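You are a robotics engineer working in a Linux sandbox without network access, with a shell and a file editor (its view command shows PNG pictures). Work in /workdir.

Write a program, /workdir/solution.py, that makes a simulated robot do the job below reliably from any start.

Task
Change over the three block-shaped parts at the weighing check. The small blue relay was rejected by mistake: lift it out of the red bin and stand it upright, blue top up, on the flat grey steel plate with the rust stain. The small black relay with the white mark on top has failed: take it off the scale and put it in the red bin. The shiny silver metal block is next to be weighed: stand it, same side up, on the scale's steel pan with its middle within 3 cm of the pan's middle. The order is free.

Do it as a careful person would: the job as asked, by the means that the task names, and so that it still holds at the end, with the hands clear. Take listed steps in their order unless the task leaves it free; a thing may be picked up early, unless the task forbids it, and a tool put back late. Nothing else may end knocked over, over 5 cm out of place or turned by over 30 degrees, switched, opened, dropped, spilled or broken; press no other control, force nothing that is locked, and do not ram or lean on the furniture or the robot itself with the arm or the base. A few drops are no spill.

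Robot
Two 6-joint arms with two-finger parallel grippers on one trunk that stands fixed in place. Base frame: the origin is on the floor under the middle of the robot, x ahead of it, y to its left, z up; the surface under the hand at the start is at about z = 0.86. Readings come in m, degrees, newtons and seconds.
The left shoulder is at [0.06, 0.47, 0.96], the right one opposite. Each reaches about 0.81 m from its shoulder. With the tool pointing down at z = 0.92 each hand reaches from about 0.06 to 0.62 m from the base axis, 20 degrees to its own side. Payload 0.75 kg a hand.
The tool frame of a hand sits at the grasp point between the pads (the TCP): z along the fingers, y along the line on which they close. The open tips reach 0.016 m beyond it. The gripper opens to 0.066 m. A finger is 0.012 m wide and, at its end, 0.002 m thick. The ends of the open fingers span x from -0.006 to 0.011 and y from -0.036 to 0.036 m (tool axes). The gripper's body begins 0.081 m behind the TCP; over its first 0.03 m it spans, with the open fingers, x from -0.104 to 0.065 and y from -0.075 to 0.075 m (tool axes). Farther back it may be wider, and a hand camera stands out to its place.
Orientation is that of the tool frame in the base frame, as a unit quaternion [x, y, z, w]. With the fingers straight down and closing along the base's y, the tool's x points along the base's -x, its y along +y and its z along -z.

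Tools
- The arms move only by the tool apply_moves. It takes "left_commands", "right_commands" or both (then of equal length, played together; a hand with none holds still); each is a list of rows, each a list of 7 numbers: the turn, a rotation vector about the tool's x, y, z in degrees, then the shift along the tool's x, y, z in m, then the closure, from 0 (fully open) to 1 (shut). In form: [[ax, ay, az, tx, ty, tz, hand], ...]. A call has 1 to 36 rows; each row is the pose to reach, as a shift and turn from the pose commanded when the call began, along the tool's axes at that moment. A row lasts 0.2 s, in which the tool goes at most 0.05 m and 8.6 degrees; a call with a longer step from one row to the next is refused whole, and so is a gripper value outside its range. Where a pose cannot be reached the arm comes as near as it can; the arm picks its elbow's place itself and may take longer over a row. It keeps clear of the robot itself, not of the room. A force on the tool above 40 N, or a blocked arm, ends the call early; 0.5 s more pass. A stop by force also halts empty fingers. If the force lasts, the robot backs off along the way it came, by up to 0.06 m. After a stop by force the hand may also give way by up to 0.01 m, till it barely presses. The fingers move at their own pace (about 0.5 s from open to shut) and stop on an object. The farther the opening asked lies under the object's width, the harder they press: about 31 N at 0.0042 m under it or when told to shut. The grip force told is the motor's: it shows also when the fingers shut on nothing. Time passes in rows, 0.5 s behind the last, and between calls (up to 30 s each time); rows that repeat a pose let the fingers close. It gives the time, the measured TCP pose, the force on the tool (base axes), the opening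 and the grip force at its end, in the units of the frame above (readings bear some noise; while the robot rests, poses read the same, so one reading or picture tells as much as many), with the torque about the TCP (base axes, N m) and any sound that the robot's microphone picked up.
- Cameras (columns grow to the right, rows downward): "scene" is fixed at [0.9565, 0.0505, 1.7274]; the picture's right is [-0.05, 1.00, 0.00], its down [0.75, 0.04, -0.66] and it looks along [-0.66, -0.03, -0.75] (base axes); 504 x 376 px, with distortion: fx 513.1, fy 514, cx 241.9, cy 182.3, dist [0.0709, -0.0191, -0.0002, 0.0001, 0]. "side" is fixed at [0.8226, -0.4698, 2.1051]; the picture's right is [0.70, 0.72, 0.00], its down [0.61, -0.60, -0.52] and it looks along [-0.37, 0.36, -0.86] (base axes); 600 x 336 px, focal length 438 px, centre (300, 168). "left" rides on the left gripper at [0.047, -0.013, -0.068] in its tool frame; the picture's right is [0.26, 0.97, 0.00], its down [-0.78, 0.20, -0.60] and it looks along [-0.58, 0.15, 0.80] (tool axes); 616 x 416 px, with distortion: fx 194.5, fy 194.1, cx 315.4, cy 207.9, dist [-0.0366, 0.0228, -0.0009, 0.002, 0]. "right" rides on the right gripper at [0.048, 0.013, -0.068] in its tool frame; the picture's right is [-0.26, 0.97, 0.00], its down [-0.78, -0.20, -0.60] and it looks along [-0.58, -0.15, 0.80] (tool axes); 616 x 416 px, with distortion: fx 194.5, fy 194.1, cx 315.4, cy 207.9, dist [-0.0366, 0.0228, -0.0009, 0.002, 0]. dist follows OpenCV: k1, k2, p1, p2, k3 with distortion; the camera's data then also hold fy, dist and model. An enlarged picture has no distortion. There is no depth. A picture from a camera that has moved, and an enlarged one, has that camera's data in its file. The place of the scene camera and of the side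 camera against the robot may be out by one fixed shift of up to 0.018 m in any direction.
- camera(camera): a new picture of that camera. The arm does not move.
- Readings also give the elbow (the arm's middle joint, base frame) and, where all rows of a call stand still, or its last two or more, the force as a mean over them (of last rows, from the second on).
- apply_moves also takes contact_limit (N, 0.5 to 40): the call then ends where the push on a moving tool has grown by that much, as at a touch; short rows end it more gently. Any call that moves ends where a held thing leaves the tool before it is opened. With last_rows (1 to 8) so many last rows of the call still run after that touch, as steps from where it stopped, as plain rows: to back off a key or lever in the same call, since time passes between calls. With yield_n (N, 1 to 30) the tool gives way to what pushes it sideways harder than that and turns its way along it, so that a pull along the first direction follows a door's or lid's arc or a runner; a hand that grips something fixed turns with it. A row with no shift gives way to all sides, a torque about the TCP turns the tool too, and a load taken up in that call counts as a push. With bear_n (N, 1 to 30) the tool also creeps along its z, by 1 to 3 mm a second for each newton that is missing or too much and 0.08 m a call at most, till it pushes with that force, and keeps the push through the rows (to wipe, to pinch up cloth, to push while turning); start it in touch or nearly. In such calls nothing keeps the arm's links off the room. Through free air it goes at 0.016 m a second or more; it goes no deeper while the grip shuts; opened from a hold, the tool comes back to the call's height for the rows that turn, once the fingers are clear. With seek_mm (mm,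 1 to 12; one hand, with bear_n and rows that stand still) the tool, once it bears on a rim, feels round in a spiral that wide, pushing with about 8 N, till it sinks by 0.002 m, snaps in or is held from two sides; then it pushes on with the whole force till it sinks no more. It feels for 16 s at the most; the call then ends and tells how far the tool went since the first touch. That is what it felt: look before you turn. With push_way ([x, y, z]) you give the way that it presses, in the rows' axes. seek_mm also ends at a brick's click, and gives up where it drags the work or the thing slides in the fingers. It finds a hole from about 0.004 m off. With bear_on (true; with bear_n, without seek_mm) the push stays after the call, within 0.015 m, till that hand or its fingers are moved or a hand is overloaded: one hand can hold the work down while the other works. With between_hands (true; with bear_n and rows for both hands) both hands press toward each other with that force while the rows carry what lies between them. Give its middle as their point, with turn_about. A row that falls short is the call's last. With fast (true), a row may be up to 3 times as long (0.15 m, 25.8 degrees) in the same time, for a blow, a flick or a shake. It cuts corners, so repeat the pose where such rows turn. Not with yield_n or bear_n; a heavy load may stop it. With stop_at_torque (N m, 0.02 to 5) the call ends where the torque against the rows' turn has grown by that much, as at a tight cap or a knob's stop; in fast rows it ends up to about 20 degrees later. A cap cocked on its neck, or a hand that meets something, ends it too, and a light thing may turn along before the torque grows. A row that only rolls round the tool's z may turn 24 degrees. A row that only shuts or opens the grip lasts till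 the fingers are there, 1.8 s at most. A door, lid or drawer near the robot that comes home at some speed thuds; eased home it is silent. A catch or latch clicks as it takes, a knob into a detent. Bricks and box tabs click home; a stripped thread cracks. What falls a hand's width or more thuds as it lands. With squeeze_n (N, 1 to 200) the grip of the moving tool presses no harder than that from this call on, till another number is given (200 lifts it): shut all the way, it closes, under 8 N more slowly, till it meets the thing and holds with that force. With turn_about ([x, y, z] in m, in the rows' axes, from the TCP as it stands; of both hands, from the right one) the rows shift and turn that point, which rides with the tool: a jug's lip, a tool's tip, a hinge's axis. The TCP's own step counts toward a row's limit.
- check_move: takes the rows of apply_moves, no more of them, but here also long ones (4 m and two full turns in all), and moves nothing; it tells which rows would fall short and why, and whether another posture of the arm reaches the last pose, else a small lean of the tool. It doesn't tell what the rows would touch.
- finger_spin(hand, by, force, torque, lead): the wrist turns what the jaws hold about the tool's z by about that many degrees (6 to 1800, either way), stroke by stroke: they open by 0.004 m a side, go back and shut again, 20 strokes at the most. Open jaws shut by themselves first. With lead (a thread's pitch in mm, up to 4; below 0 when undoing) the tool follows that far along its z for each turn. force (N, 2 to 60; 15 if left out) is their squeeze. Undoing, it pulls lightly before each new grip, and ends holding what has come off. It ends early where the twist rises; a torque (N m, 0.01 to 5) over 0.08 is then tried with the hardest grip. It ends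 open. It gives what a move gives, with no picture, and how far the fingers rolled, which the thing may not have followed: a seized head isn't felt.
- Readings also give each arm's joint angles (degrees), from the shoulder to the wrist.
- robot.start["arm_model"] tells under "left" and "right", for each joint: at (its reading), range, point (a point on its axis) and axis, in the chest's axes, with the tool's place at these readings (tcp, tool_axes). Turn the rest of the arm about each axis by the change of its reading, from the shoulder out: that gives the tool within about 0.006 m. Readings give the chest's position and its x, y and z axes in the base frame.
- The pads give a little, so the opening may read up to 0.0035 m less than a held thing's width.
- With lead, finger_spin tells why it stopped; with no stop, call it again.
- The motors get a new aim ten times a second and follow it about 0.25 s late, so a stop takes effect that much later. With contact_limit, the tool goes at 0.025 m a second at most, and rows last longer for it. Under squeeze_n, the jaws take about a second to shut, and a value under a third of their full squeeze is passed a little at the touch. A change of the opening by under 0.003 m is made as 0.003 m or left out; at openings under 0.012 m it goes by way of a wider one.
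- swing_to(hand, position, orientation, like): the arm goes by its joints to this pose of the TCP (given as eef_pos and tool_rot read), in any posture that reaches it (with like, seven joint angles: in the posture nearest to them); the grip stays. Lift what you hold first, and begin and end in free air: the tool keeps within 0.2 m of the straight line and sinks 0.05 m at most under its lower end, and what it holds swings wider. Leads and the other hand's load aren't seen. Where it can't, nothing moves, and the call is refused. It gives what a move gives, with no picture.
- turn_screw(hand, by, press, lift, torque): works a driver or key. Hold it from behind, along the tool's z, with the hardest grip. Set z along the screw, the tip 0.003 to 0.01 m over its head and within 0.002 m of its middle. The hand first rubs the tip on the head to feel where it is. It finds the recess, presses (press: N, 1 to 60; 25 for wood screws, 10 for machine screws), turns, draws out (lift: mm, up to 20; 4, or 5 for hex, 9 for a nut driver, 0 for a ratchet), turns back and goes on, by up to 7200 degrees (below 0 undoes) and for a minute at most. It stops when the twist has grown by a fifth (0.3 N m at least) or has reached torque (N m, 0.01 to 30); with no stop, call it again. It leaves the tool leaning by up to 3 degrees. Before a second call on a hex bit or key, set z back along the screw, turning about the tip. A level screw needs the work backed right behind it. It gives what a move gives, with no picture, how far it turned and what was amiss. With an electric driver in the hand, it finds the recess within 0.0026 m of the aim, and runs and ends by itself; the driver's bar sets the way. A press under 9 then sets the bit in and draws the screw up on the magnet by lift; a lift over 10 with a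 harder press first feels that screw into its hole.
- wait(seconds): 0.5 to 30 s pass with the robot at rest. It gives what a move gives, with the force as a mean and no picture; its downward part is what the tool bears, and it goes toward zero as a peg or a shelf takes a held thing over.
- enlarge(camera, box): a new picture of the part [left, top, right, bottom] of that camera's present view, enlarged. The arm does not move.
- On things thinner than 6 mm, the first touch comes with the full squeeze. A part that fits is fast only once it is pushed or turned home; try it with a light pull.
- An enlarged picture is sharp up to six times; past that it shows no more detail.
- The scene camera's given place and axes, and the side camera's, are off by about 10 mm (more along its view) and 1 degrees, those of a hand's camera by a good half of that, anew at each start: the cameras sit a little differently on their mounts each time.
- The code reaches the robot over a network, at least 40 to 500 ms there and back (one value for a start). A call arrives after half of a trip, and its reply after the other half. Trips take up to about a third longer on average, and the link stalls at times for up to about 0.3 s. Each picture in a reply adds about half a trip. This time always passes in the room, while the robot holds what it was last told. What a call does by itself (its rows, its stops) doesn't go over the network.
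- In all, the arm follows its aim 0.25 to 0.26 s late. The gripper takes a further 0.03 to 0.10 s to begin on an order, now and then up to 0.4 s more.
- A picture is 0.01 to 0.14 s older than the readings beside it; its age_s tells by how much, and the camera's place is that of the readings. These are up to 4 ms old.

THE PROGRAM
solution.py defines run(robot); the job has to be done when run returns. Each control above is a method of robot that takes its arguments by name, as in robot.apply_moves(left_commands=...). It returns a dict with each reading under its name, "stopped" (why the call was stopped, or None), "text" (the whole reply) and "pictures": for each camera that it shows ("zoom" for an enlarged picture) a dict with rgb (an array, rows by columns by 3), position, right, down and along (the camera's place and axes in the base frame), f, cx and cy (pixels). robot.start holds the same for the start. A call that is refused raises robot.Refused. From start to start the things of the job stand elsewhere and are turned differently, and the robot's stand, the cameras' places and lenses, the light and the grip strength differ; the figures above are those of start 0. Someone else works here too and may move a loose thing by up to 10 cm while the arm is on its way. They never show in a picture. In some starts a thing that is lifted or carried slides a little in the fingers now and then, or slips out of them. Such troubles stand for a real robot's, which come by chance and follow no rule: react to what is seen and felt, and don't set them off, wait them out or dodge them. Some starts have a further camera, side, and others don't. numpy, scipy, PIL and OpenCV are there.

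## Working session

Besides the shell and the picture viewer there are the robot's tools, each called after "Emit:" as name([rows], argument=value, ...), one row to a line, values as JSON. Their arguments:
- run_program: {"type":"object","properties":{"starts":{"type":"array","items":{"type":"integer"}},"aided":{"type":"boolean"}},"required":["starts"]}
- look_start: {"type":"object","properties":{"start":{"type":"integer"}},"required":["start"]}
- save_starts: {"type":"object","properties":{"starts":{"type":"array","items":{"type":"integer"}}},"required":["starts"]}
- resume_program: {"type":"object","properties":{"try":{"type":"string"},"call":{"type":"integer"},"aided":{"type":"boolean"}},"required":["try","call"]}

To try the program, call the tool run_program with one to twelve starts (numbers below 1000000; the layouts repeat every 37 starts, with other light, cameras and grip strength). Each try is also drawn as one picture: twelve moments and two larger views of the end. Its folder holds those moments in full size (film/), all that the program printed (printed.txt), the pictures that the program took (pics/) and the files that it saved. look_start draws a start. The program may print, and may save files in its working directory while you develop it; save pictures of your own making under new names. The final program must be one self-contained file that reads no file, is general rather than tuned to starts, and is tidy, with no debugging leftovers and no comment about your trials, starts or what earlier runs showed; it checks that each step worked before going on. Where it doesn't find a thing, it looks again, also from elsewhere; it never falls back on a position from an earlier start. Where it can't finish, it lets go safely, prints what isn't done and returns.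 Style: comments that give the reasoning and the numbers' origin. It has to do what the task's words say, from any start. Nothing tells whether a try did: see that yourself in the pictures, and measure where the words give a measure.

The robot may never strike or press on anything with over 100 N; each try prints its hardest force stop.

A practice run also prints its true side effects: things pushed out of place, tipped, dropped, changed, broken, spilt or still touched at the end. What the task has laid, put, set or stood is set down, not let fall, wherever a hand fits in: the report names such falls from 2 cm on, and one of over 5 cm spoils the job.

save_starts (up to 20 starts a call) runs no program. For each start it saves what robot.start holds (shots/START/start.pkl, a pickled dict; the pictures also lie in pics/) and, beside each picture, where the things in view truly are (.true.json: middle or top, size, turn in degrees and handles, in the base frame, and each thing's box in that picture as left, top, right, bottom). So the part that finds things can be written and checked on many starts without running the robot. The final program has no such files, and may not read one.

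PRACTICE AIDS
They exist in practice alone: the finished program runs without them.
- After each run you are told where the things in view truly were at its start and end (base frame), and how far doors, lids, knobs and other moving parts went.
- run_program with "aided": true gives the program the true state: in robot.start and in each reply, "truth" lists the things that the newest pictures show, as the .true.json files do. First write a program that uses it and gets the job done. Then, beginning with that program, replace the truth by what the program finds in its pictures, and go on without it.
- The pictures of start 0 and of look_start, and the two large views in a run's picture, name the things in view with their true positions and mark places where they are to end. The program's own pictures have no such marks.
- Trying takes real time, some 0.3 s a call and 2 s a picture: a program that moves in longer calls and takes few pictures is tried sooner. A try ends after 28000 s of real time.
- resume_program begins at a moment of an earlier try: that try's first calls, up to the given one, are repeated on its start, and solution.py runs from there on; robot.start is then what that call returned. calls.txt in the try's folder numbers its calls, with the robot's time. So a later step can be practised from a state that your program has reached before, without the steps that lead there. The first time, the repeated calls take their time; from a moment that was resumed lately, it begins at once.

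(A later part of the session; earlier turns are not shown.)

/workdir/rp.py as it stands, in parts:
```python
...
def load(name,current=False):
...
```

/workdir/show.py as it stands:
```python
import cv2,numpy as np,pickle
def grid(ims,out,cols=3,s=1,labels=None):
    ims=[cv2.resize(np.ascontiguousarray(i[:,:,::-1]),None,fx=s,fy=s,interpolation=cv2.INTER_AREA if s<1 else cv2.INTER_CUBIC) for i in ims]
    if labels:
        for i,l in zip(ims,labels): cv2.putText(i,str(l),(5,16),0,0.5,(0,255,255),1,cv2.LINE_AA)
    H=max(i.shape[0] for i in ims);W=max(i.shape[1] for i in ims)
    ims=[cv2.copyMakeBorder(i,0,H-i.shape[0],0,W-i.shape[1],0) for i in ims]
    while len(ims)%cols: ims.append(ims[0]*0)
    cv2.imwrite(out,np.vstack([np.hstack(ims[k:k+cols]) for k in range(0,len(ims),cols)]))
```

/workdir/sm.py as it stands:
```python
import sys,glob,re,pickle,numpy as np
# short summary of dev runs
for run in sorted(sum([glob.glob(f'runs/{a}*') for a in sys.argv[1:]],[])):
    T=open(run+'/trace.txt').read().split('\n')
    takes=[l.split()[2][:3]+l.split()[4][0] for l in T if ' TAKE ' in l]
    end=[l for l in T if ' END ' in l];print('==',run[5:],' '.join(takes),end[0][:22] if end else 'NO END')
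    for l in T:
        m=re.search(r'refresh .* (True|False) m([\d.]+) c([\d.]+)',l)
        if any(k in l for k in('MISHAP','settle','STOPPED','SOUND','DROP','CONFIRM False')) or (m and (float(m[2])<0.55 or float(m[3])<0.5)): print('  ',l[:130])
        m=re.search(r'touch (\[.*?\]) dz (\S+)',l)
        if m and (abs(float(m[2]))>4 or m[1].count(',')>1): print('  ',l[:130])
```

Emit:
run_program(starts=[259,260,261,262,263,264,265,266,267,268], aided=true)

```text
start 259: the program ran to its end; ended at 195 s after 138 calls; force stops 0; side effects: none; picture: runs/031_start259/film.png
truly, at the start (base frame, m): skirted relay middle [0.45, 0.15, 0.887], turned -90.0 degrees; bare steel backing plate middle [0.262, 0.349, 0.865], turned -89.0 degrees; skirted relay middle [0.361, -0.171, 0.933], turned -13.0 degrees; red reject bin middle [0.49, 0.15, 0.922], turned -90.0 degrees; billet alloy block middle [0.293, 0.035, 0.883], turned -72.0 degrees; parts scale pan top [0.445, -0.16, 0.91], turned -180.0 degrees; scale tare key middle [0.265, -0.27, 0.894], slid to -0.0 (shut 0.0, open 0.002); scale power key middle [0.265, -0.22, 0.894], slid to -0.0 (shut 0.0, open 0.002); parts scale middle [0.41, -0.16, 0.885], turned -180.0 degrees
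truly, at the end (base frame, m): skirted relay middle [0.262, 0.349, 0.893], turned -92.0 degrees; bare steel backing plate middle [0.262, 0.349, 0.865], turned -89.0 degrees; skirted relay middle [0.46, 0.139, 0.887], turned -1.0 degrees; red reject bin middle [0.49, 0.15, 0.922], turned -90.0 degrees; billet alloy block middle [0.448, -0.159, 0.933], turned -103.0 degrees; parts scale pan top [0.445, -0.16, 0.91], turned -180.0 degrees; scale power key middle [0.265, -0.22, 0.894], slid to -0.0 (shut 0.0, open 0.002); scale tare key middle [0.265, -0.27, 0.894], slid to -0.0 (shut 0.0, open 0.002); parts scale middle [0.41, -0.16, 0.885], turned -180.0 degrees
truly, parts that move: scale tare key slides from 0 (shut) to 2 (open) mm: -0 at the start, -0 to -0 on the way, -0 at the end; scale power key slides from 0 (shut) to 2 (open) mm: -0 at the start, -0 to -0 on the way, -0 at the end; degreaser spray bottle trigger turns from 0 (shut) to 20 (open) degrees: -0 at the start, -0 to -0 on the way, -0 at the end

start 260: the program ran to its end; ended at 320 s after 173 calls; force stops 0; side effects: none; picture: runs/031_start260/film.png
truly, at the start (base frame, m): skirted relay middle [0.45, 0.1, 0.887], turned -90.0 degrees; bare steel backing plate middle [0.352, 0.286, 0.865], turned -110.0 degrees; skirted relay middle [0.406, -0.226, 0.933], turned 2.0 degrees; red reject bin middle [0.49, 0.1, 0.922], turned -90.0 degrees; billet alloy block middle [0.288, 0.059, 0.883], turned -53.0 degrees; parts scale pan top [0.445, -0.21, 0.91], turned 180.0 degrees; scale power key middle [0.265, -0.27, 0.894], slid to -0.0 (shut 0.0, open 0.002); parts scale middle [0.41, -0.21, 0.885], turned 180.0 degrees; scale tare key middle [0.265, -0.32,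 0.894], slid to -0.0 (shut 0.0, open 0.002)
truly, at the end (base frame, m): skirted relay middle [0.356, 0.296, 0.893], turned -105.0 degrees; bare steel backing plate middle [0.352, 0.286, 0.865], turned -110.0 degrees; skirted relay middle [0.464, 0.09, 0.887], turned -89.0 degrees; red reject bin middle [0.49, 0.1, 0.922], turned -90.0 degrees; billet alloy block middle [0.442, -0.213, 0.933], turned -43.0 degrees; parts scale pan top [0.445, -0.21, 0.91], turned 180.0 degrees; scale power key middle [0.265, -0.27, 0.894], slid to -0.0 (shut 0.0, open 0.002); parts scale middle [0.41, -0.21, 0.885], turned 180.0 degrees; scale tare key middle [0.265, -0.32, 0.894], slid to -0.0 (shut 0.0, open 0.002); wire brush middle [0.3, 0.6, 0.88], turned -90.0 degrees
truly, parts that move: scale power key slides from 0 (shut) to 2 (open) mm: -0 at the start, -0 to -0 on the way, -0 at the end; scale tare key slides from 0 (shut) to 2 (open) mm: -0 at the start, -0 to -0 on the way, -0 at the end; degreaser spray bottle trigger turns from 0 (shut) to 20 (open) degrees: -0 at the start, -0 to -0 on the way, -0 at the end
the black relay has slipped out; trying again
the black relay has toppled; trying again
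the silver block is not as planned for; trying again

start 261: the program ran to its end; ended at 298 s after 205 calls; force stops 0; side effects: none; picture: runs/031_start261/film.png
truly, at the start (base frame, m): skirted relay middle [0.45, 0.15, 0.887], turned -90.0 degrees; bare steel backing plate middle [0.305, 0.296, 0.865], turned -172.0 degrees; skirted relay middle [0.37, -0.115, 0.933], turned -20.0 degrees; red reject bin middle [0.49, 0.15, 0.922], turned -90.0 degrees; billet alloy block middle [0.291, 0.073, 0.883], turned -92.0 degrees; parts scale pan top [0.445, -0.16, 0.91], turned -180.0 degrees; scale tare key middle [0.265, -0.27, 0.894], slid to -0.0 (shut 0.0, open 0.002); scale power key middle [0.265, -0.22, 0.894], slid to -0.0 (shut 0.0, open 0.002); parts scale middle [0.41, -0.16, 0.885], turned -180.0 degrees
truly, at the end (base frame, m): skirted relay middle [0.305, 0.297, 0.893], turned -91.0 degrees; bare steel backing plate middle [0.305, 0.296, 0.865], turned -172.0 degrees; skirted relay middle [0.459, 0.141, 0.887], turned -1.0 degrees; red reject bin middle [0.49, 0.15, 0.922], turned -90.0 degrees; billet alloy block middle [0.447, -0.151, 0.933], turned -119.0 degrees; parts scale pan top [0.445, -0.16, 0.91], turned 180.0 degrees; scale power key middle [0.265, -0.22, 0.894], slid to -0.0 (shut 0.0, open 0.002); parts scale middle [0.41, -0.16, 0.885], turned 180.0 degrees; scale tare key middle [0.265, -0.27, 0.894], slid to -0.0 (shut 0.0, open 0.002)
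truly, parts that move: scale tare key slides from 0 (shut) to 2 (open) mm: -0 at the start, -0 to -0 on the way, -0 at the end; scale power key slides from 0 (shut) to 2 (open) mm: -0 at the start, -0 to -0 on the way, -0 at the end; degreaser spray bottle trigger turns from 0 (shut) to 20 (open) degrees: -0 at the start, -0 to -0 on the way, -0 at the end
the black relay is not as planned for; trying again
the black relay is not as planned for; trying again

start 262: the program ran to its end; ended at 252 s after 149 calls; force stops 0; side effects: none; picture: runs/031_start262/film.png
truly, at the start (base frame, m): skirted relay middle [0.45, 0.05, 0.887], turned -90.0 degrees; bare steel backing plate middle [0.302, 0.173, 0.865], turned 86.0 degrees; skirted relay middle [0.373, -0.246, 0.933], turned -49.0 degrees; red reject bin middle [0.49, 0.05, 0.922], turned -90.0 degrees; billet alloy block middle [0.33, -0.029, 0.883], turned -164.0 degrees; parts scale pan top [0.445, -0.26, 0.91], turned -180.0 degrees; wire brush middle [0.3, 0.55, 0.88], turned -90.0 degrees; scale power key middle [0.265, -0.32, 0.894], slid to -0.0 (shut 0.0, open 0.002); degreaser spray bottle trigger middle [0.535, 0.657, 1.085], turned to -0.0 degrees (shut 0.0, open 20.0); parts scale middle [0.41, -0.26, 0.885], turned -180.0 degrees; scale tare key middle [0.265, -0.37, 0.894], slid to -0.0 (shut 0.0, open 0.002); degreaser spray bottle middle [0.535, 0.62, 0.995], turned -90.0 degrees; sponge middle [0.535, 0.46, 0.876]
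truly, at the end (base frame, m): skirted relay middle [0.302, 0.172, 0.893], turned -106.0 degrees; bare steel backing plate middle [0.302, 0.173, 0.865], turned 86.0 degrees; skirted relay middle [0.461, 0.035, 0.887], turned -89.0 degrees; red reject bin middle [0.49, 0.05, 0.922], turned -90.0 degrees; billet alloy block middle [0.443, -0.259, 0.933], turned 167.0 degrees; parts scale pan top [0.445, -0.26, 0.91], turned -180.0 degrees; parts scale middle [0.41, -0.26, 0.885], turned -180.0 degrees; scale power key middle [0.265, -0.32, 0.894], slid to -0.0 (shut 0.0, open 0.002); scale tare key middle [0.265, -0.37, 0.894], slid to -0.0 (shut 0.0, open 0.002); wire brush middle [0.3, 0.55, 0.88], turned -90.0 degrees; sponge middle [0.535, 0.46, 0.876]
truly, parts that move: scale power key slides from 0 (shut) to 2 (open) mm: -0 at the start, -0 to -0 on the way, -0 at the end; degreaser spray bottle trigger turns from 0 (shut) to 20 (open) degrees: -0 at the start, -0 to -0 on the way, -0 at the end; scale tare key slides from 0 (shut) to 2 (open) mm: -0 at the start, -0 to -0 on the way, -0 at the end

start 263: the program ran to its end; ended at 378 s after 224 calls; force stops 0; side effects: none; picture: runs/031_start263/film.png
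truly, at the start (base frame, m): skirted relay middle [0.45, 0.2, 0.887], turned -90.0 degrees; bare steel backing plate middle [0.295, 0.352, 0.865], turned 89.0 degrees; skirted relay middle [0.387, -0.067, 0.933], turned -105.0 degrees; red reject bin middle [0.49, 0.2, 0.922], turned -90.0 degrees; billet alloy block middle [0.239, 0.18, 0.883], turned 167.0 degrees; parts scale pan top [0.445, -0.11, 0.91], turned -180.0 degrees; scale tare key middle [0.265, -0.22, 0.894], slid to -0.0 (shut 0.0, open 0.002); scale power key middle [0.265, -0.17, 0.894], slid to -0.0 (shut 0.0, open 0.002)
truly, at the end (base frame, m): skirted relay middle [0.293, 0.35, 0.893], turned -91.0 degrees; bare steel backing plate middle [0.295, 0.352, 0.865], turned 89.0 degrees; skirted relay middle [0.461, 0.178, 0.887], turned -90.0 degrees; red reject bin middle [0.49, 0.2, 0.922], turned -90.0 degrees; billet alloy block middle [0.444, -0.107, 0.933], turned 122.0 degrees; parts scale pan top [0.445, -0.11, 0.91], turned 180.0 degrees; scale power key middle [0.265, -0.17, 0.894], slid to -0.0 (shut 0.0, open 0.002); scale tare key middle [0.265, -0.22, 0.894], slid to -0.0 (shut 0.0, open 0.002); parts scale middle [0.41, -0.11, 0.885], turned 180.0 degrees; intake tube middle [0.716, -0.231, 0.911], turned -90.0 degrees
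truly, parts that move: scale tare key slides from 0 (shut) to 2 (open) mm: -0 at the start, -0 to -0 on the way, -0 at the end; scale power key slides from 0 (shut) to 2 (open) mm: -0 at the start, -0 to -0 on the way, -0 at the end
the silver block has slipped out; trying again
The silver block has fallen. Its top and underside look alike, so which is which is judged by how far it rolled, and may be wrong.

start 264: the program ran to its end; ended at 233 s after 166 calls; force stops 0; side effects: none; picture: runs/031_start264/film.png
truly, at the start (base frame, m): skirted relay middle [0.45, 0.2, 0.887], turned -90.0 degrees; bare steel backing plate middle [0.286, 0.332, 0.865], turned 79.0 degrees; skirted relay middle [0.349, -0.219, 0.933], turned 136.0 degrees; red reject bin middle [0.49, 0.2, 0.922], turned -90.0 degrees; billet alloy block middle [0.286, 0.152, 0.883], turned -118.0 degrees; parts scale pan top [0.445, -0.11, 0.91], turned -180.0 degrees; scale tare key middle [0.265, -0.22, 0.894], slid to -0.0 (shut 0.0, open 0.002); scale power key middle [0.265, -0.17, 0.894], slid to -0.0 (shut 0.0, open 0.002)
truly, at the end (base frame, m): skirted relay middle [0.288, 0.329, 0.893], turned -105.0 degrees; bare steel backing plate middle [0.286, 0.332, 0.865], turned 79.0 degrees; skirted relay middle [0.463, 0.181, 0.887], turned 90.0 degrees; red reject bin middle [0.49, 0.2, 0.922], turned -90.0 degrees; billet alloy block middle [0.447, -0.112, 0.933], turned -162.0 degrees; parts scale pan top [0.445, -0.11, 0.91], turned 180.0 degrees; scale power key middle [0.265, -0.17, 0.894], slid to -0.0 (shut 0.0, open 0.002); scale tare key middle [0.265, -0.22, 0.894], slid to -0.0 (shut 0.0, open 0.002); parts scale middle [0.41, -0.11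, 0.885], turned 180.0 degrees; intake tube middle [0.716, -0.231, 0.911], turned -90.0 degrees
truly, parts that move: scale tare key slides from 0 (shut) to 2 (open) mm: -0 at the start, -0 to -0 on the way, -0 at the end; scale power key slides from 0 (shut) to 2 (open) mm: -0 at the start, -0 to -0 on the way, -0 at the end

start 265: the program ran to its end; ended at 236 s after 139 calls; force stops 0; side effects: none; picture: runs/031_start265/film.png
truly, at the start (base frame, m): skirted relay middle [0.45, 0.15, 0.887], turned -90.0 degrees; bare steel backing plate middle [0.302, 0.34, 0.865], turned -28.0 degrees; skirted relay middle [0.34, -0.21, 0.933], turned -171.0 degrees; red reject bin middle [0.49, 0.15, 0.922], turned -90.0 degrees; billet alloy block middle [0.248, 0.089, 0.883], turned 65.0 degrees; parts scale pan top [0.445, -0.16, 0.91], turned -180.0 degrees; scale tare key middle [0.265, -0.27, 0.894], slid to -0.0 (shut 0.0, open 0.002); scale power key middle [0.265, -0.22, 0.894], slid to -0.0 (shut 0.0, open 0.002); parts scale middle [0.41, -0.16, 0.885], turned -180.0 degrees
truly, at the end (base frame, m): skirted relay middle [0.304, 0.338, 0.893], turned -104.0 degrees; bare steel backing plate middle [0.302, 0.34, 0.865], turned -28.0 degrees; skirted relay middle [0.463, 0.14, 0.887], turned 90.0 degrees; red reject bin middle [0.49, 0.15, 0.922], turned -90.0 degrees; billet alloy block middle [0.447, -0.156, 0.933], turned 30.0 degrees; parts scale pan top [0.445, -0.16, 0.91], turned -180.0 degrees; scale power key middle [0.265, -0.22, 0.894], slid to -0.0 (shut 0.0, open 0.002); scale tare key middle [0.265, -0.27, 0.894], slid to -0.0 (shut 0.0, open 0.002); parts scale middle [0.41, -0.16, 0.885], turned -180.0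 degrees
truly, parts that move: scale tare key slides from 0 (shut) to 2 (open) mm: -0 at the start, -0 to -0 on the way, -0 at the end; scale power key slides from 0 (shut) to 2 (open) mm: -0 at the start, -0 to -0 on the way, -0 at the end; degreaser spray bottle trigger turns from 0 (shut) to 20 (open) degrees: -0 at the start, -0 to -0 on the way, -0 at the end

start 266: the program ran to its end; ended at 249 s after 140 calls; force stops 0; side effects: none; picture: runs/031_start266/film.png
truly, at the start (base frame, m): skirted relay middle [0.45, 0.15, 0.887], turned -90.0 degrees; bare steel backing plate middle [0.284, 0.314, 0.865], turned 6.0 degrees; skirted relay middle [0.326, -0.169, 0.933], turned -133.0 degrees; red reject bin middle [0.49, 0.15, 0.922], turned -90.0 degrees; billet alloy block middle [0.31, 0.112, 0.883], turned -18.0 degrees; parts scale pan top [0.445, -0.16, 0.91], turned -180.0 degrees; scale tare key middle [0.265, -0.27, 0.894], slid to -0.0 (shut 0.0, open 0.002); scale power key middle [0.265, -0.22, 0.894], slid to -0.0 (shut 0.0, open 0.002); parts scale middle [0.41, -0.16, 0.885], turned -180.0 degrees
truly, at the end (base frame, m): skirted relay middle [0.284, 0.315, 0.893], turned -90.0 degrees; bare steel backing plate middle [0.284, 0.314, 0.865], turned 6.0 degrees; skirted relay middle [0.463, 0.139, 0.887], turned -91.0 degrees; red reject bin middle [0.49, 0.15, 0.922], turned -90.0 degrees; billet alloy block middle [0.445, -0.158, 0.933], turned -46.0 degrees; parts scale pan top [0.445, -0.16, 0.91], turned 180.0 degrees; scale power key middle [0.265, -0.22, 0.894], slid to -0.0 (shut 0.0, open 0.002); parts scale middle [0.41, -0.16, 0.885], turned 180.0 degrees; scale tare key middle [0.265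, -0.27, 0.894], slid to -0.0 (shut 0.0, open 0.002); intake tube middle [0.716, -0.281, 0.911], turned -90.0 degrees
truly, parts that move: scale tare key slides from 0 (shut) to 2 (open) mm: -0 at the start, -0 to -0 on the way, -0 at the end; scale power key slides from 0 (shut) to 2 (open) mm: -0 at the start, -0 to -0 on the way, -0 at the end; degreaser spray bottle trigger turns from 0 (shut) to 20 (open) degrees: -0 at the start, -0 to -0 on the way, -0 at the end

start 267: the program ran to its end; ended at 209 s after 143 calls; force stops 0; side effects: none; picture: runs/031_start267/film.png
truly, at the start (base frame, m): skirted relay middle [0.45, 0.15, 0.887], turned -90.0 degrees; bare steel backing plate middle [0.327, 0.303, 0.865], turned 15.0 degrees; skirted relay middle [0.38, -0.22, 0.933], turned -49.0 degrees; red reject bin middle [0.49, 0.15, 0.922], turned -90.0 degrees; billet alloy block middle [0.246, 0.103, 0.883], turned 45.0 degrees; parts scale pan top [0.445, -0.16, 0.91], turned -180.0 degrees; scale tare key middle [0.265, -0.27, 0.894], slid to -0.0 (shut 0.0, open 0.002); scale power key middle [0.265, -0.22, 0.894], slid to -0.0 (shut 0.0, open 0.002); parts scale middle [0.41, -0.16, 0.885], turned -180.0 degrees
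truly, at the end (base frame, m): skirted relay middle [0.329, 0.305, 0.893], turned -90.0 degrees; bare steel backing plate middle [0.327, 0.303, 0.865], turned 15.0 degrees; skirted relay middle [0.459, 0.14, 0.887], turned 0.0 degrees; red reject bin middle [0.49, 0.15, 0.922], turned -90.0 degrees; billet alloy block middle [0.448, -0.16, 0.933], turned 3.0 degrees; parts scale pan top [0.445, -0.16, 0.91], turned 180.0 degrees; scale power key middle [0.265, -0.22, 0.894], slid to -0.0 (shut 0.0, open 0.002); parts scale middle [0.41, -0.16, 0.885], turned 180.0 degrees; scale tare key middle [0.265, -0.27, 0.894], slid to -0.0 (shut 0.0, open 0.002); intake tube middle [0.716, -0.281, 0.911], turned -90.0 degrees
truly, parts that move: scale tare key slides from 0 (shut) to 2 (open) mm: -0 at the start, -0 to -0 on the way, -0 at the end; scale power key slides from 0 (shut) to 2 (open) mm: -0 at the start, -0 to -0 on the way, -0 at the end; degreaser spray bottle trigger turns from 0 (shut) to 20 (open) degrees: -0 at the start, -0 to -0 on the way, -0 at the end

start 268: the program ran to its end; ended at 292 s after 165 calls; force stops 0; side effects: none; picture: runs/031_start268/film.png
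truly, at the start (base frame, m): skirted relay middle [0.45, 0.15, 0.887], turned -90.0 degrees; bare steel backing plate middle [0.299, 0.314, 0.865], turned 5.0 degrees; skirted relay middle [0.402, -0.069, 0.933], turned -73.0 degrees; red reject bin middle [0.49, 0.15, 0.922], turned -90.0 degrees; billet alloy block middle [0.32, 0.124, 0.883], turned -169.0 degrees; parts scale pan top [0.445, -0.16, 0.91], turned -180.0 degrees; scale tare key middle [0.265, -0.27, 0.894], slid to -0.0 (shut 0.0, open 0.002); scale power key middle [0.265, -0.22, 0.894], slid to -0.0 (shut 0.0, open 0.002); parts scale middle [0.41, -0.16, 0.885], turned -180.0 degrees
truly, at the end (base frame, m): skirted relay middle [0.297, 0.31, 0.893], turned -91.0 degrees; bare steel backing plate middle [0.299, 0.314, 0.865], turned 5.0 degrees; skirted relay middle [0.46, 0.137, 0.887], turned -1.0 degrees; red reject bin middle [0.49, 0.15, 0.922], turned -90.0 degrees; billet alloy block middle [0.448, -0.159, 0.933], turned 122.0 degrees; parts scale pan top [0.445, -0.16, 0.91], turned 180.0 degrees; scale power key middle [0.265, -0.22, 0.894], slid to -0.0 (shut 0.0, open 0.002); parts scale middle [0.41, -0.16, 0.885], turned 180.0 degrees; scale tare key middle [0.265, -0.27, 0.894], slid to -0.0 (shut 0.0, open 0.002)
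truly, parts that move: scale tare key slides from 0 (shut) to 2 (open) mm: -0 at the start, -0 to -0 on the way, -0 at the end; scale power key slides from 0 (shut) to 2 (open) mm: -0 at the start, -0 to -0 on the way, -0 at the end; degreaser spray bottle trigger turns from 0 (shut) to 20 (open) degrees: -0 at the start, -0 to -0 on the way, -0 at the end
```

```bash
cd /workdir && python3 sm.py 031 && cat runs/031_start260/trace.txt | cut -c1-170
```

```text
== 031_start259 blul blar blal silr 138 END cpu 21 sim 194
    34   touch [13.1, 1.9, 0.1] dz -1.3 Fz [7.1, 7.6, 13.3, 9.5]
    61    settle n1 [1.3 0.2 4.6] [-0.3 -0.4  0.2] lag [ 2.   0.8 23.7]
== 031_start260 blul blar blar blal silr silr 173 END cpu 35 sim 316
    17    settle n1 [0.6 0.4 4.5] [-0.3 -0.5 -0.2] lag [-1.  -1.2 -2.5]
    52 STOPPED stopped in row 3 (right hand): the held thing left the tool; the commanded pose is now the measured one | time_s: 98.4
    52 MISHAP the black relay has slipped out
    80    settle n1 [ 0.9 -1.7 -4.2] [ 0.1  0.6 -0.3] lag [ 0.2 -2.4 -5.5]
    81    settle n0 [ 0.9 -1.7 -4.2] [ 0.1  0.6 -0.3] lag [ 0.2 -2.4 -5.5]
    82    settle n0 [  0.8  -1.5 -11. ] [0.2 0.9 0.1] lag [  0.   -6.2 -22.4]
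    83   touch [-0.2] dz 26.1 Fz [16.7, 7.5]
    87 MISHAP the black relay has toppled
   137   refresh silver block right True m0.19 c0.81 s1.00 (264,96,-9) z860
   137 MISHAP the silver block is not as planned for
   153    settle n1 [0.6 0.8 4.7] [ 0.2 -0.6  0.1] lag [-0.3  5.5 39.7]
   162   touch [1.6, 0.1] dz 12.9 Fz [4.4, 12.3, 10.8]
== 031_start261 blul silr blar blar blar blal blul 205 END cpu 64 sim 297
    77    settle n0 [ 0.5 -0.4 -5.1] [ 0.5 -0.1 -0.2] lag [ 1.3 -1.1 -0.5]
    78   refresh black relay right True m0.07 c0.26 s1.00 (410,-98,-19) z910
    78 MISHAP the black relay is not as planned for
    84 MISHAP the black relay is not as planned for
    96    settle n0 [-0.2  0.6  5.4] [-0.7 -0.1 -0.2] lag [ 0.6  1.9 27.4]
   154 CONFIRM False [np.float64(-0.0), np.float64(0.12), np.float64(0.04), np.float64(0.03)]
== 031_start262 blul silr blar blal 149 END cpu 23 sim 250
   116    settle n0 [-0.4  0.8 -4.7] [ 0.1 -0.2  0.2] lag [0.8 0.3 3. ]
== 031_start263 blul blar blal silr sill sill silr 224 END cpu 37 sim 374
    76    settle n1 [ 0.8 -1.6  4.5] [-0.2 -0.9  0.1] lag [-4.1  1.4 27.8]
   112    settle n1 [ 0.3 -1.3 -4.4] [-0.1  0.3 -0. ] lag [ 3.6  1.9 17.2]
   121 STOPPED stopped in row 8 (right hand): the held thing left the tool; the commanded pose is now the measured one | time_s: 205.
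   121 MISHAP the silver block has slipped out
   171    settle n0 [ 0.6 -0.4  5.6] [-0.6 -0.   0. ] lag [ 4.3 -3.8 21.5]
   205    settle n1 [ 0.1 -1.3  4.9] [ 0.3 -0.1  0. ] lag [ 2.1  2.7 27.8]
== 031_start264 blul blar blal sill silr 166 END cpu 26 sim 231
    83    settle n5 [ 0.  -0.6  1.7] [ 0.1 -0.2 -0.1] lag [-0.9 -2.2  9.2]
    89    settle n0 [ 0.2 -0.7 -4.6] [ 0.3  0.2 -0.2] lag [0.8 1.6 9. ]
   131   refresh silver block left True m0.52 c1.00 s1.00 (367,-30,28) z910
   147    settle n1 [ 0.  -1.6  5.1] [ 0.3 -0.   0. ] lag [ 2.1  2.4 37.5]
== 031_start265 blul silr blar blal 139 END cpu 23 sim 233
    15    settle n0 [-1.  -1.3 -4.9] [-0.6 -0.4 -0.4] lag [-0.  -0.  -6.1]
== 031_start266 blul blar blal silr 140 END cpu 21 sim 246
== 031_start267 blul blar blal silr 143 END cpu 22 sim 208
    63   touch [5.4, 0.1] dz 6.7 Fz [5.0, 6.9, 13.9]
== 031_start268 blul blar blal sill silr 165 END cpu 25 sim 289
    52    settle n0 [-0.1  0.9  4.6] [-0.3 -0.6  0. ] lag [-1.2  2.8 25.2]
  0 FIND ['red bin', 'scale', 'steel plate', 'blue relay', 'black relay', 'silver block']
  4   afresh red bin scene 0.87 (496,124,-1) z860
  4  locate red bin True (496,124,-1) z860 [(0.42, (50, 12)), (0.41, (50, 12))]
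  4   afresh scale scene 0.90 (442,-188,-1) z860
  4  locate scale True (442,-188,-1) z860 [(0.55, (44, -18)), (0.16, (36, -34))]
  5  mount left True [-0.9  2.1  7.7]
  7  mount right True [  3.9   3.8 -10.8]
  8   afresh steel plate scene 0.43 (360,296,70) z860
  8  locate steel plate True (360,293,70) z860 [(1.09, (36, 30)), (1.08, (36, 28)), (1.07, (36, 28)), (0.75, (38, 28))]
  8   afresh blue relay side 0.62 (453,107,4) z864
  8  locate blue relay True (454,107,4) z864 [(0.11, (46, 11)), (0.11, (45, 11))]
  8   afresh black relay right 0.83 (407,-216,-7) z910
  8  locate black relay True (407,-217,-5) z910 [(0.35, (41, -22)), (0.34, (41, -22)), (0.34, (41, -22)), (0.34, (41, -22)), (0.33, (41, -22)), (0.31, (41, -22)), (0.21, 
  8   afresh silver block right 0.54 (294,68,-55) z860
  8  locate silver block True (288,66,-55) z860 [(0.19, (28, 7)), (0.19, (28, 7)), (0.19, (28, 7)), (0.19, (30, 6)), (-0.18, (27, -38))]
  8 TAKE blue relay left (448,108,5) z864 w27 tilt5 h27 yaw-85 cost[4.3, 103.5, 103.0]
 16   afresh blue relay left 0.87 (445,101,-1) z864
 16   refresh blue relay left True m0.87 c1.00 s1.00 (445,101,-1) z864
 17    settle n1 [0.6 0.4 4.5] [-0.3 -0.5 -0.2] lag [-1.  -1.2 -2.5]
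 21   refresh blue relay left True m0.87 c1.00 s0.94 (445,101,-1) z864
 22   fingers 0 -> 26.9 33.1
 22 DELIVER blue relay left (array([350., 295., 870.]), -105, np.float64(0.1))
 32   touch [16.7, 0.1] dz -1.3 Fz [5.5, 5.4, 7.2]
 36   refresh blue relay left True m0.85 c1.00 s1.00 (355,302,-16) z870
 36 TAKE black relay right (405,-218,-5) z910 w27 tilt-30 h28 yaw-5 cost[11.9, 103.0]
 45   refresh black relay right True m0.86 c1.00 s1.00 (407,-219,-2) z910
 50   refresh black relay right True m0.61 c1.00 s0.92 (407,-219,-1) z910
 51   fingers 0 -> 27.3 32.6
 51 DELIVER black relay right (array([266., 150., 860.]), 90, np.float64(8.6))
 52 STOPPED stopped in row 3 (right hand): the held thing left the tool; the commanded pose is now the measured one | time_s: 98.4 left_eef_pos: [0.3042, 0.4135, 1.1527] 
 52 MISHAP the black relay has slipped out
 55 FIND ['black relay']
 62   afresh black relay side 0.96 (414,-216,12) z910 LYING1
 62  locate black relay True (415,-214,9) z910 LYING1 [(0.37, (41, -22)), (0.36, (42, -21)), (0.36, (42, -21)), (0.36, (41, -21)), (0.35, (41, -21)), (-0.05, (42, -21)), 
 62 TAKE black relay right (415,-214,9) z910 LYING1 w27 tilt-40 h24 yaw9 cost[13.4, 103.0]
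 68   afresh black relay right 0.88 (416,-214,9) z910 LYING1
 68  locate black relay True (416,-214,9) z910 LYING1 [(0.36, (42, -21)), (0.35, (42, -21)), (0.13, (40, -22))]
 68   refresh black relay right True m0.88 c0.87 s1.00 (416,-214,9) z910 LYING1
 72   refresh black relay right True m0.80 c1.00 s0.94 (417,-213,10) z910 LYING1
 73   fingers 0 -> 26.9 33.2
 73 DELIVER black relay right (array([270., 180., 860.]), 60, np.float64(6.7))
 80    settle n1 [ 0.9 -1.7 -4.2] [ 0.1  0.6 -0.3] lag [ 0.2 -2.4 -5.5]
 81    settle n0 [ 0.9 -1.7 -4.2] [ 0.1  0.6 -0.3] lag [ 0.2 -2.4 -5.5]
 82    settle n0 [  0.8  -1.5 -11. ] [0.2 0.9 0.1] lag [  0.   -6.2 -22.4]
 83   touch [-0.2] dz 26.1 Fz [16.7, 7.5]
 87   refresh black relay right True m0.69 c0.94 s0.80 (269,174,61) z860 LYING1
 87 MISHAP the black relay has toppled
 87 FIND ['black relay']
 96   afresh black relay left 0.92 (268,162,62) z860
 96  locate black relay True (266,163,63) z860 [(0.29, (27, 16)), (0.29, (26, 16)), (0.28, (26, 17)), (0.03, (27, 16)), (-0.22, (25, 16)), (-0.23, (25, 16)), (-0.28, (38,
 96 TAKE black relay left (266,163,63) z860 w27 tilt0 h27 yaw-117 cost[2.1, 0.7]
105   afresh black relay left 0.84 (264,159,60) z860
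105  locate black relay True (264,159,60) z860 [(0.3, (26, 16)), (0.3, (26, 16)), (0.05, (27, 16))]
105   refresh black relay left True m0.84 c1.00 s1.00 (264,158,60) z860
110   refresh black relay left True m0.62 c1.00 s0.93 (263,159,60) z860
111   fingers 0 -> 26.0 33.3
111 DELIVER black relay left (array([462.,  98., 864.]), -90, np.float64(0.3))
122   touch [13.4, -0.1] dz -2.0 Fz [0.0, 8.4, 9.2]
126   refresh black relay left True m0.89 c1.00 s1.00 (465,94,90) z864
126 TAKE silver block right (292,64,-55) z860 w42 tilt-20 h28 yaw35 cost[0.7]
137   afresh silver block right 0.69 (264,96,-9) z860
137   refresh silver block right True m0.19 c0.81 s1.00 (264,96,-9) z860
137 MISHAP the silver block is not as planned for
137 TAKE silver block right (264,96,-9) z860 w42 tilt-20 h28 yaw81 cost[0.8]
146   refresh silver block right True m0.70 c1.00 s1.00 (264,98,-8) z860
150   refresh silver block right True m0.68 c1.00 s0.92 (264,99,-8) z860
151   fingers 0 -> 41.0 33.2
151   GAUGE True 0.041 [42. 54. 46.] 0 [0. 0. 1.]
151 DELIVER silver block right (array([ 450., -203.,  910.]), 45, np.float64(0.0))
153    settle n1 [0.6 0.8 4.7] [ 0.2 -0.6  0.1] lag [-0.3  5.5 39.7]
162   touch [1.6, 0.1] dz 12.9 Fz [4.4, 12.3, 10.8]
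166   refresh silver block right True m0.78 c1.00 s1.00 (447,-205,-44) z910
173 CONFIRM True [np.float64(-0.0), np.float64(0.04), np.float64(0.08), np.float64(0.02)]
173 END cpu 35 sim 316.4 red b(491,107,0) z860 scale(450,-204,1) z860 steel(352,291,71) z860 blue (355,299,-15) z870 black(464,92,90) z864 silve(447,-205,-44) z910
173 offsets [ 0.6  1.  -1.1  0.7  2.6  1.2] [ 0.2  0.3 -0.6  1.4 -1.7 -0.4]
```

```bash
cd /workdir && cat runs/031_start263/trace.txt | cut -c1-170 | sed -n 30,140p; cat tb.py
```

```text
 65   refresh black relay right True m0.87 c1.00 s1.00 (339,2,-0) z910
 65 TAKE black relay left (339,2,-0) z910 w27 tilt-5 h27 yaw-90 cost[2.1, 2.8]
 75   refresh black relay left True m0.92 c1.00 s1.00 (338,2,0) z910
 76    settle n1 [ 0.8 -1.6  4.5] [-0.2 -0.9  0.1] lag [-4.1  1.4 27.8]
 80   refresh black relay left True m0.87 c1.00 s0.93 (338,2,1) z910
 81   fingers 0 -> 27.0 24.0
 81 DELIVER black relay left (array([459., 179., 864.]), -90, np.float64(0.6))
 96   touch [11.5, -0.0] dz 3.1 Fz [6.3, 10.7, 8.7]
100   refresh black relay left True m0.87 c1.00 s1.00 (459,178,2) z864
100 TAKE silver block right (236,180,-15) z860 w42 tilt-40 h29 yaw75 cost[2.8]
111   refresh silver block right True m0.71 c1.00 s0.97 (236,180,-15) z860
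112    settle n1 [ 0.3 -1.3 -4.4] [-0.1  0.3 -0. ] lag [ 3.6  1.9 17.2]
116   afresh silver block right 0.73 (232,181,-6) z860
116   refresh silver block right True m0.73 c1.00 s0.96 (232,181,-6) z860
118   fingers 0 -> 42.0 24.0
118   GAUGE True 0.042 [42. 54. 46.] 0 [0. 0. 1.]
118 DELIVER silver block right (array([ 442., -110.,  910.]), 45, np.float64(0.1))
121 STOPPED stopped in row 8 (right hand): the held thing left the tool; the commanded pose is now the measured one | time_s: 205.0 left_eef_pos: [0.2979, 0.4245, 1.1504]
121 MISHAP the silver block has slipped out
124 FIND ['silver block']
132   afresh silver block side 0.74 (285,123,-16) z860 LYING
132  locate silver block True (278,126,-12) z860 LYING [(0.24, (28, 12)), (0.22, (28, 13)), (0.22, (28, 13)), (0.21, (28, 13)), (-0.11, (31, 31)), (-0.12, (31, 31)), (-0.
132 TAKE silver block left (278,126,-12) z860 LYING [42. 46. 54.]?6 w46 tilt-10 h31 yaw-12 cost[3.5]
139   afresh silver block left 0.67 (278,126,-16) z860 [42. 54. 46.]?6
139   refresh silver block left True m0.67 c1.00 s1.00 (278,126,-16) z860 [42. 54. 46.]?6
144   refresh silver block left True m0.75 c0.98 s0.84 (278,126,-16) z860 [42. 54. 46.]?6
145   fingers 0 -> 54.3 24.0
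145   GAUGE True 0.0543 [42. 54. 46.] 2 [0. 0. 1.]
145 DELIVER silver block left (array([287., 120., 860.]), -30, np.float64(3.7))
152   touch [14.0, 0.2] dz 1.0 Fz [4.1, 7.6, 7.8]
156   refresh silver block left True m0.64 c1.00 s1.00 (287,119,-32) z860 [42. 54. 46.]?2
156 TAKE silver block left (287,119,-32) z860 [42. 54. 46.]?2 w42 tilt0 h27 yaw-122 cost[3.3]
165   refresh silver block left True m0.73 c0.98 s1.00 (287,120,-32) z860 [42. 54. 46.]?2
169   refresh silver block left True m0.77 c0.89 s0.90 (287,120,-32) z860 [42. 54. 46.]?2
170   fingers 0 -> 41.0 24.7
170   GAUGE True 0.041 [42. 54. 46.] 0 [0. 0. 1.]
170 DELIVER silver block left (array([263., 120., 860.]), -120, np.float64(5.7))
171    settle n0 [ 0.6 -0.4  5.6] [-0.6 -0.   0. ] lag [ 4.3 -3.8 21.5]
177   touch [18.6, 0.0] dz -1.2 Fz [4.0, 7.7, 7.8]
181   refresh silver block left True m0.74 c0.98 s1.00 (263,118,-29) z860
181 TAKE silver block right (263,118,-29) z860 w42 tilt-20 h28 yaw61 cost[1.5]
195  RECONSIDER steel plate [-0.01, 0.41, 0.29] (294,353,-92) z860
195   refresh silver block right True m0.72 c1.00 s1.00 (264,120,-29) z860
201   refresh silver block right True m0.65 c1.00 s0.93 (264,120,-30) z860
203   fingers 0 -> 41.0 23.8
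203   GAUGE True 0.041 [42. 54. 46.] 0 [0. 0. 1.]
203 DELIVER silver block right (array([ 443., -110.,  910.]), 30, np.float64(0.0))
205    settle n1 [ 0.1 -1.3  4.9] [ 0.3 -0.1  0. ] lag [ 2.1  2.7 27.8]
213   touch [17.7, 0.1] dz 1.0 Fz [2.8, 12.5, 13.9]
217   refresh silver block right True m0.86 c1.00 s1.00 (442,-107,-60) z910
224 CONFIRM True [np.float64(0.02), np.float64(0.1), np.float64(0.03), np.float64(0.04)]
224 END cpu 37 sim 374.9 red b(488,200,-0) z860 scale(442,-110,-0) z860 steel(293,352,-92) z860 blue (291,350,-0) z870 black(457,178,1) z864 silve(441,-107,-60) z910
224 offsets [-1.2 -0.1 -0.3  1.6  0.2  3.4] [-0.7  0.3 -0.4  0.4  2.6  1.2]
import sys,pickle,glob,numpy as np
run=glob.glob(f'runs/{sys.argv[1]}*')[0];S,LOG,OV=pickle.load(open(run+'/log.pkl','rb'));name,side=sys.argv[2:4];a,b=map(int,sys.argv[4:6])
for c,n,k,r,p in LOG:
    if a<=c<=b:
        t=r.get('truth') or [];t=t['things'] if isinstance(t,dict) else t
        x=[(np.round(np.array(x['centre'])*1000).astype(int).tolist(),x['yaw'],x.get('tilt')) for x in t if name in x['name']]
        print(c,n[:5],r.get('time_s'),np.round(np.array(r.get(side+'_eef_pos',[]))*1000).astype(int).tolist(),r.get(side+'_width'),r.get(side+'_wrist_force'),x,'B' if 'bear_n' in k else '',(r.get('stopped') or '')[:60],[l for l in r['text'].split('\n') if 'heard' in l] or '')
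```

```bash
cd /workdir && python3 tb.py 031_start263 billet right 116 134 | cut -c1-220; python3 - <<'E'
import pickle
S,LOG,OV=pickle.load(open('runs/031_start263/log.pkl','rb'))
t=[l[3].get('truth') for l in LOG if l[3].get('truth')][-3]
t=t['things'] if isinstance(t,dict) else t
for x in t:
    if 'billet' in x['name'] or 'relay' in x['name']: print(x)
E
cat runs/031_start261/trace.txt | cut -c1-170 | sed -n 20,140p
```

```text
116 camer None [] None None [([239, 180, 883], 167.0, 0)]   
117 apply 197.6 [231, 192, 898] 0.066 [-7.1, -20.1, 1.9] [([239, 180, 883], 167.0, 0)]   
118 apply 199.1 [232, 192, 898] 0.042 [-8.6, -23.0, -0.1] [([235, 179, 883], 172.0, 0)]   
119 apply 200.9 [230, 190, 902] 0.0415 [-0.1, 0.3, -12.2] [([234, 177, 887], 174.0, 2)]   
120 apply 202.0 [232, 192, 919] 0.0415 [0.6, 1.8, -11.6] [([236, 180, 904], 173.0, 3)]   
121 apply 205.0 [288, 117, 952] 0.0 [-2.9, -7.6, -2.5] [([279, 125, 883], 166.0, 0)]  stopped in row 8 (right hand): the held thing left the tool; 
122 apply 206.7 [288, 115, 1026] 0.0 [1.3, 2.1, -8.6] [([279, 125, 883], 166.0, 0)]   
123 apply 208.1 [285, 115, 1035] 0.0 [-0.1, 1.0, -0.5] [([279, 125, 883], 166.0, 0)]   
124 apply 209.8 [286, 115, 1035] 0.066 [-1.1, -4.3, -4.1] [([279, 125, 883], 166.0, 0)]   
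125 apply 210.9 [286, 116, 1048] 0.066 [-3.6, -9.6, -6.1] [([279, 125, 883], 166.0, 0)]   
126 apply 214.0 [304, -55, 1107] 0.066 [0.9, 2.5, -7.2] [([279, 125, 883], 166.0, 0)]   
127 apply 215.9 [312, -138, 1132] 0.066 [3.4, 4.9, -4.0] [([279, 125, 883], 166.0, 0)]   
128 apply 218.2 [312, -139, 1134] 0.066 [2.8, 4.1, -3.4] [([279, 125, 883], 166.0, 0)]   
129 camer None [] None None [([279, 125, 883], 166.0, 0)]   
130 camer None [] None None [([279, 125, 883], 166.0, 0)]   
131 camer None [] None None [([279, 125, 883], 166.0, 0)]   
132 camer None [] None None [([279, 125, 883], 166.0, 0)]   
133 apply 233.5 [304, -427, 1146] 0.066 [12.2, 2.7, 6.3] [([279, 125, 883], 166.0, 0)]   
134 apply 235.2 [302, -427, 1146] 0.066 [11.2, 1.9, 8.1] [([279, 125, 883], 166.0, 0)]   
{'name': 'skirted relay', 'centre': [0.293, 0.35, 0.893], 'size': [0.028, 0.028, 0.046], 'yaw': -91.0, 'tilt': 0, 'foot_top_z': [0.87, 0.916]}
{'name': 'skirted relay', 'centre': [0.461, 0.178, 0.887], 'size': [0.028, 0.028, 0.046], 'yaw': -90.0, 'tilt': 0, 'foot_top_z': [0.864, 0.91]}
{'name': 'billet alloy block', 'centre': [0.444, -0.107, 0.933], 'size': [0.043, 0.054, 0.046], 'yaw': 122.0, 'tilt': 0, 'foot_top_z': [0.91, 0.956]}
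 22  mount left True [-8.5  6.8 10.5]
 23   refresh blue relay left True m0.90 c0.98 s1.00 (449,138,3) z864
 25   fingers 0 -> 27.0 33.2
 25 DELIVER blue relay left (array([300., 284., 870.]), -90, np.float64(0.0))
 36   touch [13.0, 0.0] dz 2.2 Fz [5.6, 5.0, 7.9]
 40   refresh blue relay left True m0.84 c1.00 s1.00 (301,285,1) z870
 40 TAKE silver block right (297,66,90) z860 w42 tilt-20 h28 yaw0 cost[11.7, 3.9]
 51   afresh silver block right 0.68 (311,68,88) z860
 51   refresh silver block right True m0.68 c1.00 s1.00 (311,68,88) z860
 56   refresh silver block right True m0.76 c1.00 s0.92 (310,68,88) z860
 57   fingers 0 -> 41.0 32.9
 57   GAUGE True 0.041 [42. 54. 46.] 0 [0. 0. 1.]
 57 DELIVER silver block right (array([ 460., -161.,  910.]), -30, np.float64(2.2))
 68   touch [13.8, 0.1] dz 0.6 Fz [2.7, 9.0, 7.1]
 72   refresh silver block right True m0.61 c1.00 s1.00 (459,-157,59) z910
 72 TAKE black relay right (382,-120,-18) z910 w27 tilt-10 h27 yaw-18 cost[5.7]
 77    settle n0 [ 0.5 -0.4 -5.1] [ 0.5 -0.1 -0.2] lag [ 1.3 -1.1 -0.5]
 78   afresh black relay right 0.89 (410,-98,-19) z910
 78   refresh black relay right True m0.07 c0.26 s1.00 (410,-98,-19) z910
 78 MISHAP the black relay is not as planned for
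 78 TAKE black relay right (410,-98,-19) z910 w27 tilt-10 h27 yaw-19 cost[5.7]
 84   afresh black relay right 0.90 (423,-90,-21) z910
 84   refresh black relay right True m0.90 c1.00 s1.00 (423,-90,-21) z910
 84 MISHAP the black relay is not as planned for
 84 TAKE black relay right (423,-90,-21) z910 w27 tilt-20 h28 yaw-21 cost[6.1]
 90   refresh black relay right True m0.87 c1.00 s1.00 (423,-90,-21) z910
 94   refresh black relay right True m0.58 c1.00 s0.88 (422,-89,-21) z910
 95   fingers 0 -> 27.0 33.3
 95 DELIVER black relay right (array([301.,  60., 860.]), 60, np.float64(5.7))
 96    settle n0 [-0.2  0.6  5.4] [-0.7 -0.1 -0.2] lag [ 0.6  1.9 27.4]
104   touch [17.9, 0.0] dz -2.2 Fz [5.8, 8.6, 9.3]
108   refresh black relay right True m0.93 c1.00 s1.00 (296,61,60) z860
108 TAKE black relay left (296,61,60) z860 w27 tilt0 h27 yaw-30 cost[1.7]
121   refresh black relay left True m0.90 c1.00 s1.00 (295,62,60) z860
126   refresh black relay left True m0.82 c1.00 s0.87 (295,62,60) z860
127   fingers 0 -> 27.0 33.1
127 DELIVER black relay left (array([461., 139., 864.]), -90, np.float64(0.7))
141   touch [16.0, -0.0] dz -2.0 Fz [4.7, 13.0, 11.5]
145   refresh black relay left True m0.87 c1.00 s1.00 (461,126,0) z864
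154 CONFIRM False [np.float64(-0.0), np.float64(0.12), np.float64(0.04), np.float64(0.03)]
154 FIND ['blue relay']
160  locate blue relay False (298,287,0) z870 [(-0.01, (30, 28)), (-0.01, (30, 28)), (-0.21, (44, 14)), (-0.21, (30, 28)), (-0.54, (35, 12))]
160 FIND ['blue relay']
166  locate blue relay False (300,287,-0) z870 []
166 FIND ['blue relay']
172   afresh blue relay left 0.88 (302,287,-2) z870
172  locate blue relay True (301,288,-3) z870 [(0.09, (30, 28)), (0.09, (30, 28)), (0.09, (30, 28)), (-0.1, (45, 14)), (-0.23, (20, 9)), (-0.27, (60, 9)), (-0.28, (59, 9)
172 TAKE blue relay left (301,288,-3) z870 w27 tilt0 h27 yaw-3 cost[0.0]
180   afresh blue relay left 0.86 (302,288,-0) z870
180  locate blue relay True (302,288,-0) z870 [(0.32, (30, 28))]
180   refresh blue relay left True m0.86 c1.00 s1.00 (302,288,-0) z870
185   refresh blue relay left True m0.85 c1.00 s0.89 (302,288,-0) z870
186   fingers 0 -> 27.0 33.2
186 DELIVER blue relay left (array([305., 290., 870.]), 0, np.float64(0.0))
193   touch [15.7, 0.0] dz -1.0 Fz [5.3, 4.4, 7.4]
197   refresh blue relay left True m0.84 c0.99 s1.00 (305,291,0) z870
205 CONFIRM True [np.float64(-0.0), np.float64(0.12), np.float64(0.03), np.float64(0.03)]
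205 END cpu 64 sim 297.4 red b(492,149,1) z860 scale(452,-161,1) z860 steel(306,291,9) z860 blue (306,291,0) z870 black(464,129,-0) z864 silve(453,-155,58) z910
205 offsets [ 0.9 -0.  -0.4 -3.1 -0.6 -1. ] [ 0.7  0.6 -0.7 -3.7 -0.1  2.8]
```

```bash
cd /workdir && cat t33.py ov.py && python3 ov.py 031_start261 151 152 153 154 && echo ok
```

```text
import sys;from rp import *
for name in sys.argv[1:]:
    G,F,End,LOG=load(name);on=[0];out=[]
    G['hook'](G['Job'],'confirm',lambda J,r:(print(name,G['CALL'][0],r,*out,sep='\n   '),(_ for _ in ()).throw(End())),lambda J:on.__setitem__(0,1))
    def chk(W,s,v,th):
        if on[0] and th in W.parts: out.append('%s %s m%.2f c%.2f s%.2f w%.2f e%.2f'%(th.name,v.camera,s.fit.match,s.colour,s.fit.share,s.weight,s.evidence))
    G['hook'](G['World'],'check',chk)
    try: G['run'](F)
    except (End,AssertionError) as e: pass
import sys,pickle,cv2,numpy as np,glob
from show import grid
# ov.py RUN call call ... [c = crop round the fingers]
run=glob.glob(f'runs/{sys.argv[1]}*')[0];S,LOG,OV=pickle.load(open(run+'/log.pkl','rb'))
crop='c' in sys.argv;calls=[int(a) for a in sys.argv[2:] if a.isdigit()];ims=[];lab=[]
for c in calls:
    got=[cv2.imdecode(j,1) for k,j in OV if k==c] or [cv2.imdecode(p['rgb'],1) for l in LOG if l[0]==c for p in l[4].values()]
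    for im in got:
        if crop and im.shape[1]==616: im=cv2.resize(im[10:270,170:470],None,fx=1.4,fy=1.4,interpolation=cv2.INTER_CUBIC)
        ims.append(im);lab.append(c)
grid(ims,'v/a.png',min(len(ims),4 if crop else 3),1 if crop or len(ims)<3 else 0.85,lab)
ok
```

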